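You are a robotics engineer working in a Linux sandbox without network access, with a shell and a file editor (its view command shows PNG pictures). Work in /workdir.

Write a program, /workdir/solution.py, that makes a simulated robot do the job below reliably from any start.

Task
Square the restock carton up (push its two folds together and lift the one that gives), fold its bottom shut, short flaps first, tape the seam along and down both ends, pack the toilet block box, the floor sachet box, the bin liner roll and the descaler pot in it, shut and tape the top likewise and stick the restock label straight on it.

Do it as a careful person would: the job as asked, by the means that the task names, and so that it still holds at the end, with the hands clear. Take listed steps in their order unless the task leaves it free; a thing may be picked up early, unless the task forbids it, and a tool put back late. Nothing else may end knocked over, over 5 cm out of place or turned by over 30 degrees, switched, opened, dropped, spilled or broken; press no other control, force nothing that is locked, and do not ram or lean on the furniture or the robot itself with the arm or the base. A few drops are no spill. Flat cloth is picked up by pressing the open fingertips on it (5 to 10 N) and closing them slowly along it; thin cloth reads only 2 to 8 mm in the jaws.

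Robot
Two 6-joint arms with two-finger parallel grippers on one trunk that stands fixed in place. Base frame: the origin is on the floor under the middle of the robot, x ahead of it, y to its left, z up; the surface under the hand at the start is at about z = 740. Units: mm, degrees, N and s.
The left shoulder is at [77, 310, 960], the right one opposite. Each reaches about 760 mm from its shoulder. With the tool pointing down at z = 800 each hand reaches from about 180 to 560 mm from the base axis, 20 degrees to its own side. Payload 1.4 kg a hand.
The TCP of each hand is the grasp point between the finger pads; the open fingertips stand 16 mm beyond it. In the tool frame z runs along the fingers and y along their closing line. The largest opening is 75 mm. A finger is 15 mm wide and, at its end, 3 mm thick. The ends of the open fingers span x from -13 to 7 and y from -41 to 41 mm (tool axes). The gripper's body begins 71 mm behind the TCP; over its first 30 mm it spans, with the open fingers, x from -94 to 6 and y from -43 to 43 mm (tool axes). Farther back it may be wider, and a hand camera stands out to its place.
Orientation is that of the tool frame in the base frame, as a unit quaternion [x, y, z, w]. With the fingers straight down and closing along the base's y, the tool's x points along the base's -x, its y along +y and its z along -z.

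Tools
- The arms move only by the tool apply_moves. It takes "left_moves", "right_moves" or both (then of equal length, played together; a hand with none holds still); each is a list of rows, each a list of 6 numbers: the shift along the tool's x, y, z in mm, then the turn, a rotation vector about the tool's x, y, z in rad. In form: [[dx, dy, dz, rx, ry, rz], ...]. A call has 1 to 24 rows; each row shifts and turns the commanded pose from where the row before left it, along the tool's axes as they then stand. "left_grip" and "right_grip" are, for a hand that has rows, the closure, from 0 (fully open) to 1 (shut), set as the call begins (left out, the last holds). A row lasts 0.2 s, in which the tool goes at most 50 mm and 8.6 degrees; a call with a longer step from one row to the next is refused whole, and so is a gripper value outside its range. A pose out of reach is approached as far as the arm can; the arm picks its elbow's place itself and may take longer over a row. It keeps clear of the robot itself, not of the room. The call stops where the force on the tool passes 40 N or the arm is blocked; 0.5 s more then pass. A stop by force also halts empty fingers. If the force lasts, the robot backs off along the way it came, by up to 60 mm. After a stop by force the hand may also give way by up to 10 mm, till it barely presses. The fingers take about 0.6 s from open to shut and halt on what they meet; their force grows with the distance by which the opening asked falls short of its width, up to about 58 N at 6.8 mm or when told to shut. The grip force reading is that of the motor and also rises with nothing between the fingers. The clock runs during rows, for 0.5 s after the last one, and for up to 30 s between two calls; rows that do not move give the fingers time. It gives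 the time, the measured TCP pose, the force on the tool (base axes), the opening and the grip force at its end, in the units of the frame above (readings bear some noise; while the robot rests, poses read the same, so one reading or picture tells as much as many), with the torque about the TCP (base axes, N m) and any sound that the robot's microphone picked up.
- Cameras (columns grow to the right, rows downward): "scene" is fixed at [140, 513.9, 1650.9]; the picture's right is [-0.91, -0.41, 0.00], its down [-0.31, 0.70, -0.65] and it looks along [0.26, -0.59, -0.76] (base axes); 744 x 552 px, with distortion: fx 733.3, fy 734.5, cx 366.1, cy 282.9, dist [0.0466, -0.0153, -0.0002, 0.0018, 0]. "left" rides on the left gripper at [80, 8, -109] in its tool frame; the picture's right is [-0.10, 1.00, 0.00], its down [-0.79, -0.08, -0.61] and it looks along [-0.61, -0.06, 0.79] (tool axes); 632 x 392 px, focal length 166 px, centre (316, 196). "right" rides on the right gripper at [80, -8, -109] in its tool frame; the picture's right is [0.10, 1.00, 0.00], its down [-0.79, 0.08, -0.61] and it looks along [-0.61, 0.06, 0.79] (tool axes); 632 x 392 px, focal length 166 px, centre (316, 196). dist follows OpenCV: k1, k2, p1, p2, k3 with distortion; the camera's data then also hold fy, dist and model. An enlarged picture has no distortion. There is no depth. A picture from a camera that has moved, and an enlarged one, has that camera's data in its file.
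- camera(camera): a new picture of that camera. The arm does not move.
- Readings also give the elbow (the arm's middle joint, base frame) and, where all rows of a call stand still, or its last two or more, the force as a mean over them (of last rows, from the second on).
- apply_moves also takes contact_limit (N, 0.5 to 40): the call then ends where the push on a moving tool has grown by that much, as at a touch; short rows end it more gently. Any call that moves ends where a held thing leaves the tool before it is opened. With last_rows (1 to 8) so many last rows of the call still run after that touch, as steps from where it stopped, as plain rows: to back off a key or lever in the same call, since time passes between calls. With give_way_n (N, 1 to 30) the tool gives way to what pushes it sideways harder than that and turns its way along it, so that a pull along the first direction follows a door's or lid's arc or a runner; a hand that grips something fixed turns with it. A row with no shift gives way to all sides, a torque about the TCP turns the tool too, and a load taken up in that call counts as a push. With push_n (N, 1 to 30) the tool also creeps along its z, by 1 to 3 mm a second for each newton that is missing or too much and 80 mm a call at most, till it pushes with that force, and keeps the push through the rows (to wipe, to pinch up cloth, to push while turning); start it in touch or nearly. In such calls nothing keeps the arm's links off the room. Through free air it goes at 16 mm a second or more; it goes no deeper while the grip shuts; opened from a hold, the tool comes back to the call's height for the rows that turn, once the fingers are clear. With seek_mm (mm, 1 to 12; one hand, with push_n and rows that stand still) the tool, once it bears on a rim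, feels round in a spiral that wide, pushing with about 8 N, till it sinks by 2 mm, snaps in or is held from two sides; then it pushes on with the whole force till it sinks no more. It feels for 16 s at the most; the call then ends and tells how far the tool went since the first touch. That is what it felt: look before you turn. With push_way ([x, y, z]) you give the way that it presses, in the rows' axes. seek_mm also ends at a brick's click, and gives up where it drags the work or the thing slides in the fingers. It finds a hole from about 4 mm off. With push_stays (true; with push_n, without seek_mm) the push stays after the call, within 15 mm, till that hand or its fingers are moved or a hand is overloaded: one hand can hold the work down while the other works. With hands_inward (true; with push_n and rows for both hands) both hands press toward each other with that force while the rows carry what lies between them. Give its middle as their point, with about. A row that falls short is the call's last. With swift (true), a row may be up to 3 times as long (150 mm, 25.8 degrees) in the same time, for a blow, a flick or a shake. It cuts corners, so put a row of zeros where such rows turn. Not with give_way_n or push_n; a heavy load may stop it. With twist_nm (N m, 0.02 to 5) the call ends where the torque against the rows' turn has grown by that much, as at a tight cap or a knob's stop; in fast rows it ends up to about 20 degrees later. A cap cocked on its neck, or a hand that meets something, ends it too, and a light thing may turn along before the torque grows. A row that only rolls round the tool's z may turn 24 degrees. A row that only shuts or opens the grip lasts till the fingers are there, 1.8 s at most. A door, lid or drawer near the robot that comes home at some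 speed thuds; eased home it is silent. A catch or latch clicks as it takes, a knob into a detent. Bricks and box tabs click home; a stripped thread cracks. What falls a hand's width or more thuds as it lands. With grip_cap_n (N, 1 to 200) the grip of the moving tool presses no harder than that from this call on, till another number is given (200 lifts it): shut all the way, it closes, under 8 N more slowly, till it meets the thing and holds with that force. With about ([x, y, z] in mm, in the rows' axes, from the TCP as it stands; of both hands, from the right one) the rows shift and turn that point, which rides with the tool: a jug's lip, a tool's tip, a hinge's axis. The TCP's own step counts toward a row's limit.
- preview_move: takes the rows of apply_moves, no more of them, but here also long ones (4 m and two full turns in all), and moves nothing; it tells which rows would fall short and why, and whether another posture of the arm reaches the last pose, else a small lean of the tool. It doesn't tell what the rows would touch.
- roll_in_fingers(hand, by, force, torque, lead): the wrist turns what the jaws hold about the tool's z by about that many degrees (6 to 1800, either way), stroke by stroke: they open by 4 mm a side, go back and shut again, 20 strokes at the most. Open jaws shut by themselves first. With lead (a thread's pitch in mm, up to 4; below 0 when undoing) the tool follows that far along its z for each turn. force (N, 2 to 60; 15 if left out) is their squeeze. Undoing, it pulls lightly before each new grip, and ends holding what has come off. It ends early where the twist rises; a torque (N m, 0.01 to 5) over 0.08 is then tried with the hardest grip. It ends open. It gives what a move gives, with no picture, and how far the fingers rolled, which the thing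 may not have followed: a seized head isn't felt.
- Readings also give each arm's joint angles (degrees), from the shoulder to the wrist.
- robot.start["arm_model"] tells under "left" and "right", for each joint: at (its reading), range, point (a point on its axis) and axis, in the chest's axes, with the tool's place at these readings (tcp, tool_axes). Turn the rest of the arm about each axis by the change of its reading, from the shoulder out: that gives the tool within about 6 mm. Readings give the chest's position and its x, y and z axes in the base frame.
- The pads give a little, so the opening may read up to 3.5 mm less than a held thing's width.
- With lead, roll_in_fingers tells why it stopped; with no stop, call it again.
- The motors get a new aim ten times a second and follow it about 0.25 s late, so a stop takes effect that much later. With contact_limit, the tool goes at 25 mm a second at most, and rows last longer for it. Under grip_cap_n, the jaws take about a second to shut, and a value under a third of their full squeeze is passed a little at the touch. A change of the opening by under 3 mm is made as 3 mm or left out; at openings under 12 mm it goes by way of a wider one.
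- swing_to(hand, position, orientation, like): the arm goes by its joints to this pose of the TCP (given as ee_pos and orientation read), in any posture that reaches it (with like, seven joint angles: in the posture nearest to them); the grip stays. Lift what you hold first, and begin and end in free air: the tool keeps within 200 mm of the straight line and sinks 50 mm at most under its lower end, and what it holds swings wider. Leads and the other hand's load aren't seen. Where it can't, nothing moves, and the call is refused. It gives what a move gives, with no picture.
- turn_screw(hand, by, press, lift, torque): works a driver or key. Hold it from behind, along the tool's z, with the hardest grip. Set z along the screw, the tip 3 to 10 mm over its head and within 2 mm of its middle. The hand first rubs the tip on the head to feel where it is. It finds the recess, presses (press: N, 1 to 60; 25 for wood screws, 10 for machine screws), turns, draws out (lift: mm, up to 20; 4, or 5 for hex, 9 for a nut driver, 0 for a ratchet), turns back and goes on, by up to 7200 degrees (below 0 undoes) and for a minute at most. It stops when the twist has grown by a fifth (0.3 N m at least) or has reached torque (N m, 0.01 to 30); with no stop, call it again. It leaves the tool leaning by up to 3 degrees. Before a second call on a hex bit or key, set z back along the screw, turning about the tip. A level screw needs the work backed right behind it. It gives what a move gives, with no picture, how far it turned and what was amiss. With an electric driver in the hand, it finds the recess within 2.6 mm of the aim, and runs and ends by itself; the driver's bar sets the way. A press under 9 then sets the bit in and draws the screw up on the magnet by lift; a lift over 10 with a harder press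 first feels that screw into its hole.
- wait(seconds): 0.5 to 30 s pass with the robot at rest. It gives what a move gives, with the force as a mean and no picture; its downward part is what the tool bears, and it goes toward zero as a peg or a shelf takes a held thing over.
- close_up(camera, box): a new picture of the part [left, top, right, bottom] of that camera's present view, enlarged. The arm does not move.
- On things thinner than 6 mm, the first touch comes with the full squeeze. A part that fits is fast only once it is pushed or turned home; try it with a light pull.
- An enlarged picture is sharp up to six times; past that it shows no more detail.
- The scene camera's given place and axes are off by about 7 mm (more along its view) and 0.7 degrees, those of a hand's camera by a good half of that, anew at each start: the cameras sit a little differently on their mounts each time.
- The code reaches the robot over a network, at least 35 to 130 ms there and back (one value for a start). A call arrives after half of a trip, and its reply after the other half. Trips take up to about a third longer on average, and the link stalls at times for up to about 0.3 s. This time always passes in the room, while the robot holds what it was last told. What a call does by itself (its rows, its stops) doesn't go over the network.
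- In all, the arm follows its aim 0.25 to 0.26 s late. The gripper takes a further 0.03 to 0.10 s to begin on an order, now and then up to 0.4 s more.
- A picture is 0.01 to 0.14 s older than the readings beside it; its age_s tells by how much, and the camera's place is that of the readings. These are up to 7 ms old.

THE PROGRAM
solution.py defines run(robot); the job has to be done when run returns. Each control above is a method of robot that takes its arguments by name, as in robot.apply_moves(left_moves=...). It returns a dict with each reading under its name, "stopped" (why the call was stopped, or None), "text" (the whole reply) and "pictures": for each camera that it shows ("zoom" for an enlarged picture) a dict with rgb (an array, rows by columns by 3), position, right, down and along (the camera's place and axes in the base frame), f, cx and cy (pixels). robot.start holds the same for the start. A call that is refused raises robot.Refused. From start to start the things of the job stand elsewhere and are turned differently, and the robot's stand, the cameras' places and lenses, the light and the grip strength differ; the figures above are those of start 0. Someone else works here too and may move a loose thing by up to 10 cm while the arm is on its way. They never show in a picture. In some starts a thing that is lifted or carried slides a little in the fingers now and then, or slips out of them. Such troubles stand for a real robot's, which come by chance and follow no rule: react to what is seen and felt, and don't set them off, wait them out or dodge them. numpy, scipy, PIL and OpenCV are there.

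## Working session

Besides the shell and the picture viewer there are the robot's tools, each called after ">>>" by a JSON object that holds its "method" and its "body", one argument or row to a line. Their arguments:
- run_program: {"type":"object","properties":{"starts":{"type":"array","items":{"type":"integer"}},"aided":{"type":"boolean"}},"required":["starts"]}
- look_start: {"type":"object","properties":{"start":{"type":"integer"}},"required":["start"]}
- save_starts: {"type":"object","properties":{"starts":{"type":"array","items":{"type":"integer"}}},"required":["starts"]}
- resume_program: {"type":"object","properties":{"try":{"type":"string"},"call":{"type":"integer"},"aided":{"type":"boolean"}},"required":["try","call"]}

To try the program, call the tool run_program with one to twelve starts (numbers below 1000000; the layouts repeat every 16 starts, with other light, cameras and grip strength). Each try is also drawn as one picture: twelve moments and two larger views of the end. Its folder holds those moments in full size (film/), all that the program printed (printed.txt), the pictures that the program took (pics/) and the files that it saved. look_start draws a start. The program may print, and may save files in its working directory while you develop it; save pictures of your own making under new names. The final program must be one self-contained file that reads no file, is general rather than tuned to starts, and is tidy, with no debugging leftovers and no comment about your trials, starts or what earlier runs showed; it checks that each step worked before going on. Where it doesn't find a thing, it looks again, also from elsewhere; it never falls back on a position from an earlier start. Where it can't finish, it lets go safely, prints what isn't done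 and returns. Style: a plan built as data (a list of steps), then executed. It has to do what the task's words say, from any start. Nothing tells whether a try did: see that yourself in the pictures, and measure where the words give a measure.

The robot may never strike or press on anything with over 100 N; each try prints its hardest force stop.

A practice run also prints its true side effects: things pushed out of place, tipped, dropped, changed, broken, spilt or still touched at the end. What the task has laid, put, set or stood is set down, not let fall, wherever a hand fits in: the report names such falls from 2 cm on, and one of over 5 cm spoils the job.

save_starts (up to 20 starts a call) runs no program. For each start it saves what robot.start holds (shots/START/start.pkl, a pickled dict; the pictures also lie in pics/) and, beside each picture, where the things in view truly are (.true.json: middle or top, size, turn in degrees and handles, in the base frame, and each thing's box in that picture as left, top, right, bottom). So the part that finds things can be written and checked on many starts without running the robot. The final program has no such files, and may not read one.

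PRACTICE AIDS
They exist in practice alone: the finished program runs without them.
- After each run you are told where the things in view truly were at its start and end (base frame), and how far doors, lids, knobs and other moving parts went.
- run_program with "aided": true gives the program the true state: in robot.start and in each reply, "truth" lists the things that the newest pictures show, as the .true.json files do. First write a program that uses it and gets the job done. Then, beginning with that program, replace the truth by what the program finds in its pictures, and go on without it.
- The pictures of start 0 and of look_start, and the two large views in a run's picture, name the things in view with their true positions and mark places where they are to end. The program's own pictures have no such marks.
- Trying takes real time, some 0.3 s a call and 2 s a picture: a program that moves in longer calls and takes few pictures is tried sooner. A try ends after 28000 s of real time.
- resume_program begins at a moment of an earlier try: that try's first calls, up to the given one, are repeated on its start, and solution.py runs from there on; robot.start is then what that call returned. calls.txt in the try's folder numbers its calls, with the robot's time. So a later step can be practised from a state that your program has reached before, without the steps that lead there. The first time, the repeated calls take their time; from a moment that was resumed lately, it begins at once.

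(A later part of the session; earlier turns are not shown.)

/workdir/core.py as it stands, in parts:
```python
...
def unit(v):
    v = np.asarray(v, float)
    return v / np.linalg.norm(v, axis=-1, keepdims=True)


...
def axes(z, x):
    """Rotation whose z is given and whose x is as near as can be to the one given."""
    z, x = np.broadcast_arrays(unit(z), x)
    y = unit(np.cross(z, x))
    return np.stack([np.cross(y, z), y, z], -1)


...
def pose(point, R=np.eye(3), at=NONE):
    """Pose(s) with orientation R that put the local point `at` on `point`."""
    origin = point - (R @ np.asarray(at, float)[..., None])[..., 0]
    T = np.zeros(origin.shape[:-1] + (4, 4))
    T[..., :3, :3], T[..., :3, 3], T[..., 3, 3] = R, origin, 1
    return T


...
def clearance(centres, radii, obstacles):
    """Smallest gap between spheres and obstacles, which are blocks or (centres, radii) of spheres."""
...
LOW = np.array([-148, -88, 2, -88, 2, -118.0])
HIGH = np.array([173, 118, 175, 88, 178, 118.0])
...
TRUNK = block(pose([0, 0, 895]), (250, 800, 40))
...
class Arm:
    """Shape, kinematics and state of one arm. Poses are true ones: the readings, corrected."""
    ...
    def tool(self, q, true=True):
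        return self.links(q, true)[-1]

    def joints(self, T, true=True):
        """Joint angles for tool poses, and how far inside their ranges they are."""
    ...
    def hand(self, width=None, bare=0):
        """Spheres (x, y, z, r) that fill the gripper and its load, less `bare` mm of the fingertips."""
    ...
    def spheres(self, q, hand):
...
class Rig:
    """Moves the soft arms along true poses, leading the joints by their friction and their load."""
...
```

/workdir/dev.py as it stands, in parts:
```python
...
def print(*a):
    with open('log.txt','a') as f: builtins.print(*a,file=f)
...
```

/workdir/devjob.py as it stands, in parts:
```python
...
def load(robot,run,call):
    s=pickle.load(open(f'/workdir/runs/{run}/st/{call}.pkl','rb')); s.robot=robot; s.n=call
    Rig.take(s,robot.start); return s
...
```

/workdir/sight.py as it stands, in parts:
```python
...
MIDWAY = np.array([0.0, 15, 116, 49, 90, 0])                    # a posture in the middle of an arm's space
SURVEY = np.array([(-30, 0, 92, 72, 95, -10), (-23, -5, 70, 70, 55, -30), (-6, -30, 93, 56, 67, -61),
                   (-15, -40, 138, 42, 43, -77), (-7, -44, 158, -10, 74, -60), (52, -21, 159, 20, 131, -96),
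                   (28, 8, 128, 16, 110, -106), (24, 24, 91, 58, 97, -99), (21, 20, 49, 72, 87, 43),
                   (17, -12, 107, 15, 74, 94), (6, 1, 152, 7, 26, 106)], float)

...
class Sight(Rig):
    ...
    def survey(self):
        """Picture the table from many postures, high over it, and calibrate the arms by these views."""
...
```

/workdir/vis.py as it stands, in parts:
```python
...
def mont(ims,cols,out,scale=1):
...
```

>>> {"method": "run_program", "body": {
  "starts": [0,5],
  "aided": true
}}

```text
start 0: the program ran to its end; ended at 49 s after 44 calls; force stops 0; side effects: none; picture: runs/051_start0/film.png
truly, at the start (base frame, mm): restock carton middle [420.0, -135.0, 742.0], turned -90.0 degrees; toilet block box middle [415.0, 100.0, 760.0], turned 28.0 degrees; restock carton inside top [375.0, -135.0, 828.0], turned -90.0 degrees; floor sachet box middle [458.0, 237.0, 758.0], turned 58.0 degrees; bin liner roll middle [613.0, -26.0, 758.0], turned -118.0 degrees; descaler pot middle [323.0, 236.0, 760.0], turned -176.0 degrees; restock label middle [595.0, 115.0, 815.0], turned -90.0 degrees; restock carton back bottom flap middle [326.0, -305.0, 752.0], turned to 0.0 degrees (shut 90.0, open 0.0); red tape gun middle [449.0, -571.0, 769.0], turned 10.0 degrees; restock carton back wall middle [420.0, -305.0, 752.0], turned to 178.0 degrees (shut 90.0, open 0.0); restock carton back top flap middle [514.0, -305.0, 752.0], turned to 0.0 degrees (shut 90.0, open 0.0); restock carton front bottom flap middle [326.0, -135.0, 742.0], turned to 0.0 degrees (shut 90.0, open 0.0)
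truly, at the end (base frame, mm): restock carton middle [420.0, -135.0, 742.0], turned -90.0 degrees; toilet block box middle [415.0, 100.0, 760.0], turned 28.0 degrees; restock carton inside top [375.0, -135.0, 828.0], turned -90.0 degrees; floor sachet box middle [458.0, 237.0, 758.0], turned 58.0 degrees; bin liner roll middle [613.0, -26.0, 758.0], turned -118.0 degrees; descaler pot middle [323.0, 236.0, 760.0], turned -176.0 degrees; restock label middle [595.0, 115.0, 815.0], turned -90.0 degrees; restock carton left bottom flap middle [330.0, -100.0, 749.0], turned to 0.0 degrees (shut 90.0, open 0.0); restock carton front bottom flap middle [326.0, -135.0, 742.0], turned to 0.0 degrees (shut 90.0, open 0.0); restock carton left wall middle [420.0, -100.0, 749.0], turned to 2.0 degrees (shut 90.0, open 0.0); restock carton back bottom flap middle [326.0, -305.0, 752.0], turned to 0.0 degrees (shut 90.0, open 0.0); restock carton left top flap middle [510.0, -100.0, 749.0], turned to 0.0 degrees (shut 90.0, open 0.0); restock carton back wall middle [420.0, -305.0, 752.0], turned to 178.0 degrees (shut 90.0, open 0.0); restock carton front top flap middle [514.0, -135.0, 742.0], turned to 0.0 degrees (shut 90.0, open 0.0); restock carton back top flap middle [514.0, -305.0, 752.0], turned to 0.0 degrees (shut 90.0, open 0.0); label feeder middle [621.0, 115.0, 777.0], turned -90.0 degrees
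truly, parts that move: restock carton back bottom flap turns from 90 (shut) to 0 (open) degrees: 0 at the start, 0 to 0 on the way, 0 at the end; restock carton back wall turns from 90 (shut) to 0 (open) degrees: 178 at the start, 178 to 178 on the way, 178 at the end; restock carton back top flap turns from 90 (shut) to 0 (open) degrees: 0 at the start, 0 to 0 on the way, 0 at the end; restock carton front bottom flap turns from 90 (shut) to 0 (open) degrees: 0 at the start, 0 to 0 on the way, 0 at the end; restock carton left bottom flap turns from 90 (shut) to 0 (open) degrees: 0 at the start, 0 to 0 on the way, 0 at the end; restock carton left wall turns from 90 (shut) to 0 (open) degrees: 2 at the start, 2 to 2 on the way, 2 at the end; restock carton front top flap turns from 90 (shut) to 0 (open) degrees: 0 at the start, 0 to 0 on the way, 0 at the end; restock carton left top flap turns from 90 (shut) to 0 (open) degrees: 0 at the start, 0 to 0 on the way, 0 at the end

start 5: the program ran to its end; ended at 49 s after 44 calls; force stops 0; side effects: none; picture: runs/051_start5/film.png
truly, at the start (base frame, mm): restock carton middle [327.0, -169.0, 742.0], turned -147.0 degrees; toilet block box middle [483.0, 9.0, 760.0], turned -18.0 degrees; restock carton inside top [302.0, -131.0, 828.0], turned -147.0 degrees; floor sachet box middle [623.0, 205.0, 758.0], turned -138.0 degrees; bin liner roll middle [642.0, -16.0, 758.0], turned -151.0 degrees; descaler pot middle [421.0, 92.0, 760.0], turned 120.0 degrees; restock label middle [727.0, -107.0, 815.0], turned -164.0 degrees; restock carton left wall middle [356.0, -150.0, 749.0], turned to 2.0 degrees (shut 90.0, open 0.0); restock carton left bottom flap middle [307.0, -74.0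, 749.0], turned to 0.0 degrees (shut 90.0, open 0.0); restock carton front bottom flap middle [275.0, -90.0, 742.0], turned to 0.0 degrees (shut 90.0, open 0.0); restock carton left top flap middle [405.0, -225.0, 749.0], turned to 0.0 degrees (shut 90.0, open 0.0); restock carton front top flap middle [378.0, -247.0, 742.0], turned to 0.0 degrees (shut 90.0, open 0.0); restock carton back wall middle [184.0, -261.0, 752.0], turned to 178.0 degrees (shut 90.0, open 0.0); restock carton back bottom flap middle [133.0, -183.0, 752.0], turned to 0.0 degrees (shut 90.0, open 0.0); restock carton back top flap middle [236.0, -340.0, 752.0], turned to 0.0 degrees (shut 90.0, open 0.0); carton leaflet middle [493.0, -480.0, 873.0], turned -135.0 degrees
truly, at the end (base frame, mm): restock carton middle [327.0, -169.0, 742.0], turned -147.0 degrees; toilet block box middle [483.0, 9.0, 760.0], turned -18.0 degrees; restock carton inside top [302.0, -131.0, 828.0], turned -147.0 degrees; floor sachet box middle [623.0, 205.0, 758.0], turned -138.0 degrees; bin liner roll middle [642.0, -16.0, 758.0], turned -151.0 degrees; descaler pot middle [421.0, 92.0, 760.0], turned 120.0 degrees; restock label middle [727.0, -107.0, 815.0], turned -164.0 degrees; restock carton left bottom flap middle [307.0, -74.0, 749.0], turned to 0.0 degrees (shut 90.0, open 0.0); restock carton front bottom flap middle [275.0, -90.0, 742.0], turned to 0.0 degrees (shut 90.0, open 0.0); restock carton left wall middle [356.0, -150.0, 749.0], turned to 2.0 degrees (shut 90.0, open 0.0); restock carton back bottom flap middle [133.0, -183.0, 752.0], turned to 0.0 degrees (shut 90.0, open 0.0); restock carton left top flap middle [405.0, -225.0, 749.0], turned to 0.0 degrees (shut 90.0, open 0.0);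 restock carton back wall middle [184.0, -261.0, 752.0], turned to 178.0 degrees (shut 90.0, open 0.0); restock carton front top flap middle [378.0, -247.0, 742.0], turned to 0.0 degrees (shut 90.0, open 0.0); restock carton back top flap middle [236.0, -340.0, 752.0], turned to 0.0 degrees (shut 90.0, open 0.0); carton leaflet middle [493.0, -480.0, 873.0], turned -135.0 degrees
truly, parts that move: restock carton left wall turns from 90 (shut) to 0 (open) degrees: 2 at the start, 2 to 2 on the way, 2 at the end; restock carton left bottom flap turns from 90 (shut) to 0 (open) degrees: 0 at the start, 0 to 0 on the way, 0 at the end; restock carton front bottom flap turns from 90 (shut) to 0 (open) degrees: 0 at the start, 0 to 0 on the way, 0 at the end; restock carton left top flap turns from 90 (shut) to 0 (open) degrees: 0 at the start, 0 to 0 on the way, 0 at the end; restock carton front top flap turns from 90 (shut) to 0 (open) degrees: 0 at the start, 0 to 0 on the way, 0 at the end; restock carton back wall turns from 90 (shut) to 0 (open) degrees: 178 at the start, 178 to 178 on the way, 178 at the end; restock carton back bottom flap turns from 90 (shut) to 0 (open) degrees: 0 at the start, 0 to 0 on the way, 0 at the end; restock carton back top flap turns from 90 (shut) to 0 (open) degrees: 0 at the start, 0 to 0 on the way, 0 at the end
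```

```bash
cd /workdir; cat runs/051*/log.txt; python3 - <<'E'
import pickle
from devjob import *
from vis import mont
arms,views,T=pickle.load(open('runs/051_start5/survey.pkl','rb'))
mont([np.where(x.open[...,None]>0,x.rgb,x.rgb//2+np.uint8([0,60,0])) for x in views],5,'v/a.png',.55)
print(T['carton leaflet'][0],T['label feeder'][0] if 'label feeder' in T else '', [ (k,T[k][0]) for k in T if 'gun' in k])
E
```

```text
t 49.4
0.24
[-0.33, 0.48, 0.15, 2.13, -2.04, -4.45] [9.9 9.2 2.1] [-2.1 -3.1 -4.3  0.1 -0.   0.2]
[-0.09, 0.26, -0.03, -5.34, 0.38, -1.76] [-23.5  13.5   6.2] [ 2.3 -1.5 -8.8  0.2 -0.3  0.1]
t 49.2
0.25
[-1.47, 0.11, 0.07, -0.33, -1.19, 1.59] [-2.9 -8.5  1.9] [-5.2 -2.4 -0.7  0.1  0.4 -0. ]
[1.34, 0.3, 0.01, 0.13, 0.45, -0.82] [11.  -9.4  3.6] [ 2.4 -0.  -4.3  0.4  0.3 -0. ]
{'name': 'carton leaflet', 'centre': [493.0, -480.0, 873.0], 'size': [420.0, 193.0, 265.0], 'yaw': -135.0, 'tilt': 0, 'foot_top_z': [740.0, 1005.0]} {'name': 'label feeder', 'centre': [734.0, -132.0, 777.0], 'size': [120.0, 118.0, 75.0], 'yaw': -164.0, 'tilt': 0, 'foot_top_z': [740.0, 815.0]} [('red tape gun', {'name': 'red tape gun', 'centre': [153.0, -572.0, 769.0], 'size': [307.0, 125.0, 58.0], 'yaw': -47.0, 'tilt': 0, 'foot_top_z': [740.0, 798.0], 'handles': [[77.0, -516.0, 769.0]]})]
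```

View /workdir/v/a.png

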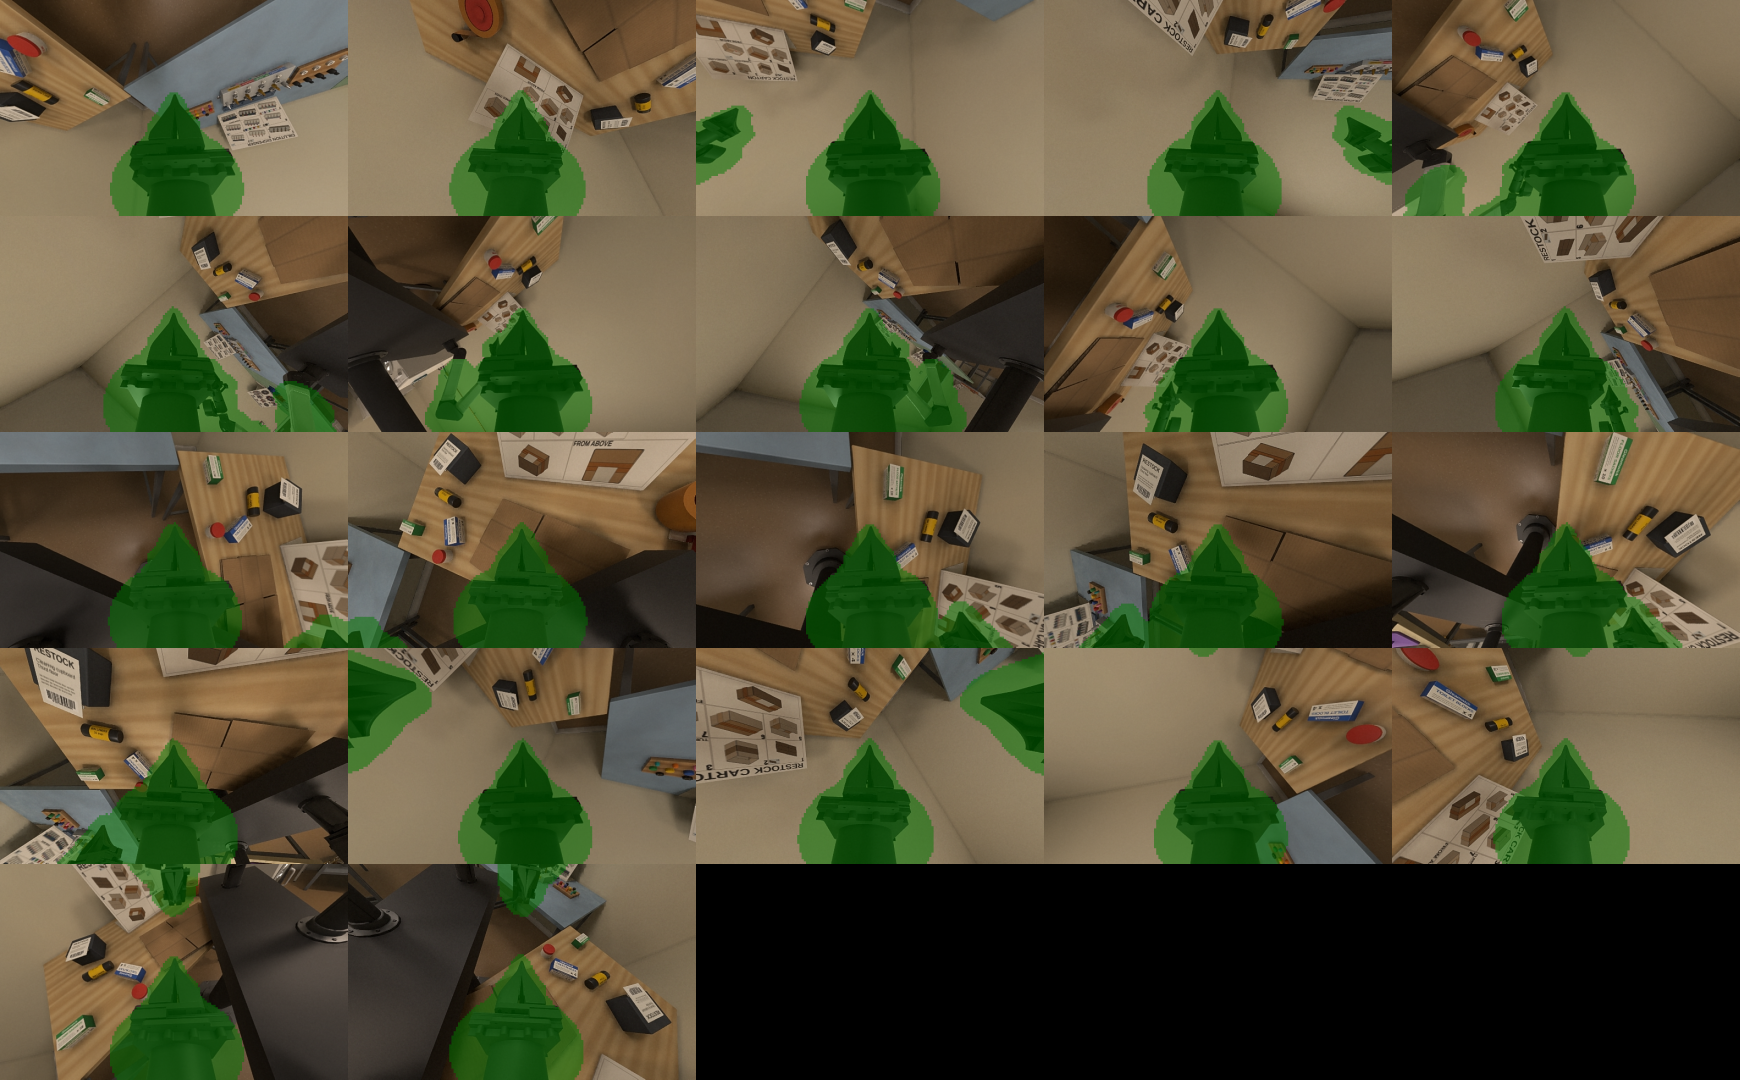

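```bash
cd /workdir && python3 - <<'E'
import pickle,numpy as np
from vis import mont
import cv2
ims=[]
for s in range(16):
    d=pickle.load(open(f'shots/{s}/start.pkl','rb')); print(s,np.round(d['left_ee_pos']),np.round(d['right_ee_pos']),np.round(d['left_orientation'],1),np.round(d['pictures']['scene']['position']))
    i=d['pictures']['scene']['rgb'].copy(); cv2.putText(i,str(s),(10,50),0,2,(0,255,255),3); ims.append(i)
mont(ims,4,'v/a.png',.6)
E
```

```text
0 [ 267.  455. 1004.] [ 257. -467. 1012.] [-0.  1.  0. -0.] [ 140.  514. 1651.]
1 [334. 211. 989.] [ 313. -116.  960.] [ 0.  1. -0.  0.] [  95. -710. 1865.]
2 [352. 178. 959.] [262. -72. 985.] [ 0.  1. -0.  0.] [ -52. -656. 1959.]
3 [357. 263. 959.] [ 315. -108.  959.] [0. 1. 0. 0.] [ -240. -1103.  2009.]
4 [ 262.  463. 1006.] [ 350. -180.  960.] [-0.  1.  0.  0.] [ 222. -759. 1513.]
5 [320. 100. 960.] [ 294. -157. 1004.] [0. 1. 0. 0.] [ 694.  559. 1489.]
6 [268. 454. 989.] [ 299. -146. 1007.] [-0.  1.  0.  0.] [ 235.  595. 1656.]
7 [337. 206. 959.] [320. -99. 959.] [0. 1. 0. 0.] [ -36. -948. 2186.]
8 [278. 441. 958.] [ 291. -163. 1012.] [-0.  1.  0. -0.] [ 166.  442. 1682.]
9 [291. 414. 956.] [ 316. -231.  959.] [-0.  1.  0. -0.] [  99.  618. 1991.]
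10 [301. 396. 957.] [ 302. -254.  996.] [-0.  1.  0. -0.] [ 358. -923. 1445.]
11 [311. 118. 959.] [ 286. -173. 1005.] [ 0.  1. -0. -0.] [-166. -949. 1505.]
12 [297. 405. 978.] [ 324. -220. 1004.] [-0.  1.  0. -0.] [ -118. -1213.  2134.]
13 [ 308.  130. 1010.] [ 306. -136.  959.] [ 0.  1. -0.  0.] [ -45. -708. 1403.]
14 [327. 215. 984.] [268. -54. 959.] [ 0.  1.  0. -0.] [ 253. -816. 1396.]
15 [261. 466. 957.] [ 351. -178.  963.] [-0.  1.  0. -0.] [ -49. -895. 1707.]
```

View /workdir/v/a.png

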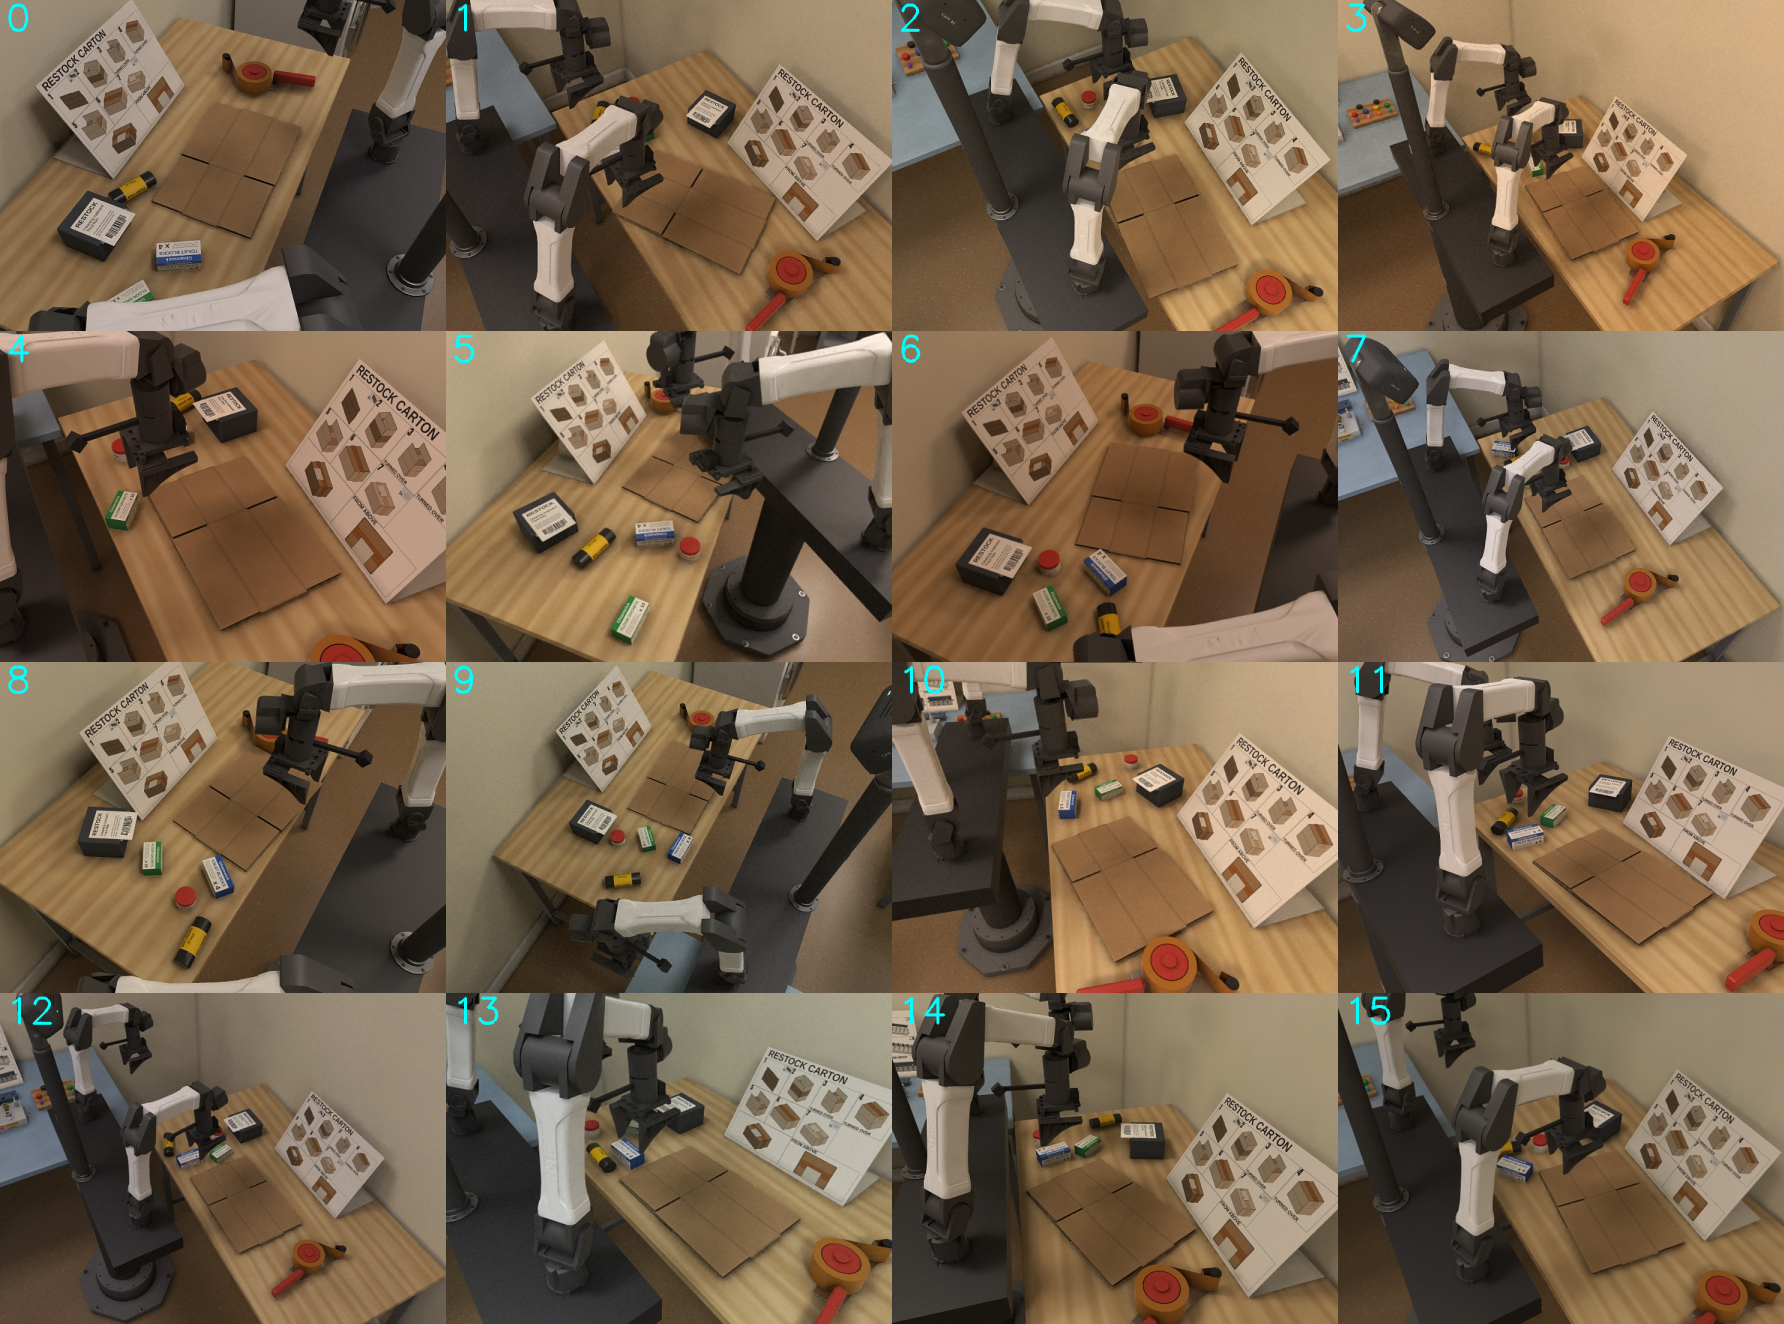

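```bash
cd /workdir && cat > c3.py <<'E'
from sight import *
np.set_printoptions(precision=2,suppress=True,linewidth=200)
rs=np.random.default_rng(1); a=Arm('left'); a.width=0; hand=a.hand()
MOUNT=pose([80,8,-109],axes([-.605,-.06,.794],[-.098,.995,0]))
def safe(q):
    c,r=a.spheres(q,hand); return (c[...,2]-r>900).all(-1)&(np.hypot(c[...,0],c[...,1])+r<660).all(-1)&(c[...,1]-r>55).all(-1)&(clearance(c[:,5:],r[5:],[TRUNK])>40)&(c[:,11:,0].min(-1)>170)
Q=rs.uniform(LOW+12,HIGH-12,(1000000,6)); Q[:,0]=rs.uniform(-70,40,len(Q)); Q[:,1]=rs.uniform(-50,60,len(Q))
T=a.tool(Q)@MOUNT; k=(T[:,2,2]<-.6)&(T[:,2,3]>1040); Q=Q[k]; Q=Q[safe(Q)]; Q=Q[a.joints(a.tool(Q))[1]>10]; T=a.tool(Q)@MOUNT
for lo,hi in (([60,470,750],[400,700,790]),([280,480,750],[650,760,790]),([200,0,745],[600,480,750])):
    M=rs.uniform(lo,hi,(80,3))
    L=np.einsum('nji,nmj->nmi',T[:,:3,:3],M[None]-T[:,None,:3,3]); uv=166*L[...,:2]/L[...,2:].clip(1)
    vis=((abs(uv[...,0])<300)&(abs(uv[...,1])<185)&~((abs(uv[...,0])<30+.6*uv[...,1].clip(0))&(uv[...,1]>-35)))
    steep=-unit(M[None]-T[:,None,:3,3])[...,2]
    sc=(vis*steep).mean(1)
    for i in np.argsort(-sc)[:5]: print(Q[i].round(),T[i,:3,3].round(),T[i,:3,2],vis[i].mean(),sc[i].round(2))
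    print()
E
python3 c3.py
```

```text
[ -25.  -10.   70.   75.  117. -105.] [ 216.  516. 1376.] [ 0.56  0.09 -0.83] 1.0 0.97
[-24.  -7.  67.  69. 126. -90.] [ 196.  509. 1375.] [ 0.68  0.29 -0.67] 1.0 0.97
[ -27.  -20.   88.   59.  116. -104.] [ 197.  515. 1340.] [ 0.65  0.13 -0.75] 1.0 0.97
[-26.  -2.  65.  69. 149. -89.] [ 192.  490. 1395.] [ 0.44  0.61 -0.66] 1.0 0.97
[-25.  -8.  80.  76. 111. -97.] [ 236.  533. 1296.] [ 0.48 -0.07 -0.87] 1.0 0.97

[  -2.    6.   61.   68.  126. -100.] [ 358.  444. 1361.] [ 0.59  0.01 -0.81] 1.0 0.92
[ -13.   -5.   66.   55.  125. -104.] [ 272.  483. 1404.] [ 0.77  0.16 -0.61] 1.0 0.92
[ -18.   -1.   58.   75.   93. -101.] [ 311.  509. 1348.] [ 0.64 -0.37 -0.67] 0.9875 0.92
[  -1.    2.   65.   66.  117. -103.] [ 362.  436. 1355.] [ 0.59 -0.14 -0.8 ] 1.0 0.92
[-11.  -1.  62.  69. 126. -91.] [ 277.  478. 1370.] [ 0.69  0.11 -0.71] 1.0 0.92

[  14.  -12.   75.   64.  100. -104.] [ 348.  359. 1349.] [ 0.47 -0.56 -0.69] 1.0 0.94
[  31.  -21.   73.   67.  117. -102.] [ 264.  333. 1402.] [ 0.57 -0.52 -0.64] 1.0 0.94
[-9. -6. 70. 74. 58. 84.] [ 288.  199. 1328.] [ 0.73  0.2  -0.65] 1.0 0.93
[  9.   3.  55.  75. 104. -97.] [ 378.  381. 1352.] [ 0.5  -0.48 -0.72] 0.9875 0.93
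[ 14.   4.  52.  74. 119. -84.] [ 340.  372. 1364.] [ 0.7  -0.32 -0.63] 0.9875 0.93
```

```bash
cd /workdir && python3 - <<'E'
s=open('sight.py').read()
a=s.index('SURVEY = '); b=s.index(', float)',a)+len(', float)')
s=s[:a]+"""SURVEY = np.array([(-5, 15, 75, 70, 122, -100), (-25, -5, 82, 74, 115, -100), (-23, -5, 70, 70, 55, -30),
                   (-6, -30, 93, 56, 67, -61), (-15, -40, 138, 42, 43, -77), (-7, -44, 158, -10, 74, -60),
                   (52, -21, 159, 20, 131, -96), (28, 8, 128, 16, 110, -106), (24, 24, 91, 58, 97, -99),
                   (21, 20, 49, 72, 87, 43), (17, -12, 107, 15, 74, 94), (6, 1, 152, 7, 26, 106)], float)"""+s[b:]
open('sight.py','w').write(s)
import pickle
from sight import *
class R: pass
for s in range(16):
    r=R(); r.start=pickle.load(open(f'shots/{s}/start.pkl','rb')); j=Rig(r)
    S=[a.spheres(np.linspace(a.q,SURVEY[0],20),a.hand()) for a in j.arms]
    print(s,[(c[:,3:,2]-r[3:]).min().round() for c,r in S],[(np.hypot(c[...,0],c[...,1])+r).max().round() for c,r in S],min(clearance(S[0][0][k],S[0][1],[(S[1][0][k],S[1][1])]) for k in range(20)).round())
a=j.left
for p,q in zip(SURVEY,SURVEY[1:]):
    c,r=a.spheres(np.linspace(p,q,20),a.hand()); print((c[...,2]-r).min().round(),(np.hypot(c[...,0],c[...,1])+r).max().round(),(c[...,1]-r).min().round(),end=' | ')
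E
```

```text
0 [np.float64(989.0), np.float64(996.0)] [np.float64(682.0), np.float64(682.0)] 515.0
1 [np.float64(974.0), np.float64(944.0)] [np.float64(682.0), np.float64(682.0)] 200.0
2 [np.float64(944.0), np.float64(970.0)] [np.float64(682.0), np.float64(682.0)] 125.0
3 [np.float64(943.0), np.float64(944.0)] [np.float64(682.0), np.float64(682.0)] 243.0
4 [np.float64(990.0), np.float64(944.0)] [np.float64(682.0), np.float64(682.0)] 466.0
5 [np.float64(945.0), np.float64(989.0)] [np.float64(682.0), np.float64(682.0)] 113.0
6 [np.float64(974.0), np.float64(991.0)] [np.float64(682.0), np.float64(682.0)] 408.0
7 [np.float64(944.0), np.float64(944.0)] [np.float64(682.0), np.float64(682.0)] 167.0
8 [np.float64(942.0), np.float64(996.0)] [np.float64(682.0), np.float64(682.0)] 418.0
9 [np.float64(941.0), np.float64(944.0)] [np.float64(682.0), np.float64(682.0)] 489.0
10 [np.float64(942.0), np.float64(981.0)] [np.float64(682.0), np.float64(682.0)] 500.0
11 [np.float64(944.0), np.float64(990.0)] [np.float64(682.0), np.float64(682.0)] 153.0
12 [np.float64(962.0), np.float64(989.0)] [np.float64(682.0), np.float64(682.0)] 480.0
13 [np.float64(994.0), np.float64(944.0)] [np.float64(682.0), np.float64(682.0)] 128.0
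14 [np.float64(969.0), np.float64(944.0)] [np.float64(682.0), np.float64(682.0)] 135.0
15 [np.float64(941.0), np.float64(947.0)] [np.float64(682.0), np.float64(682.0)] 464.0
1017.0 682.0 249.0 | 1020.0 659.0 249.0 | 1006.0 585.0 214.0 | 983.0 510.0 211.0 | 970.0 533.0 211.0 | 868.0 533.0 82.0 | 868.0 516.0 70.0 | 873.0 575.0 75.0 | 902.0 575.0 61.0 | 1014.0 534.0 55.0 | 867.0 509.0 62.0 | 
```

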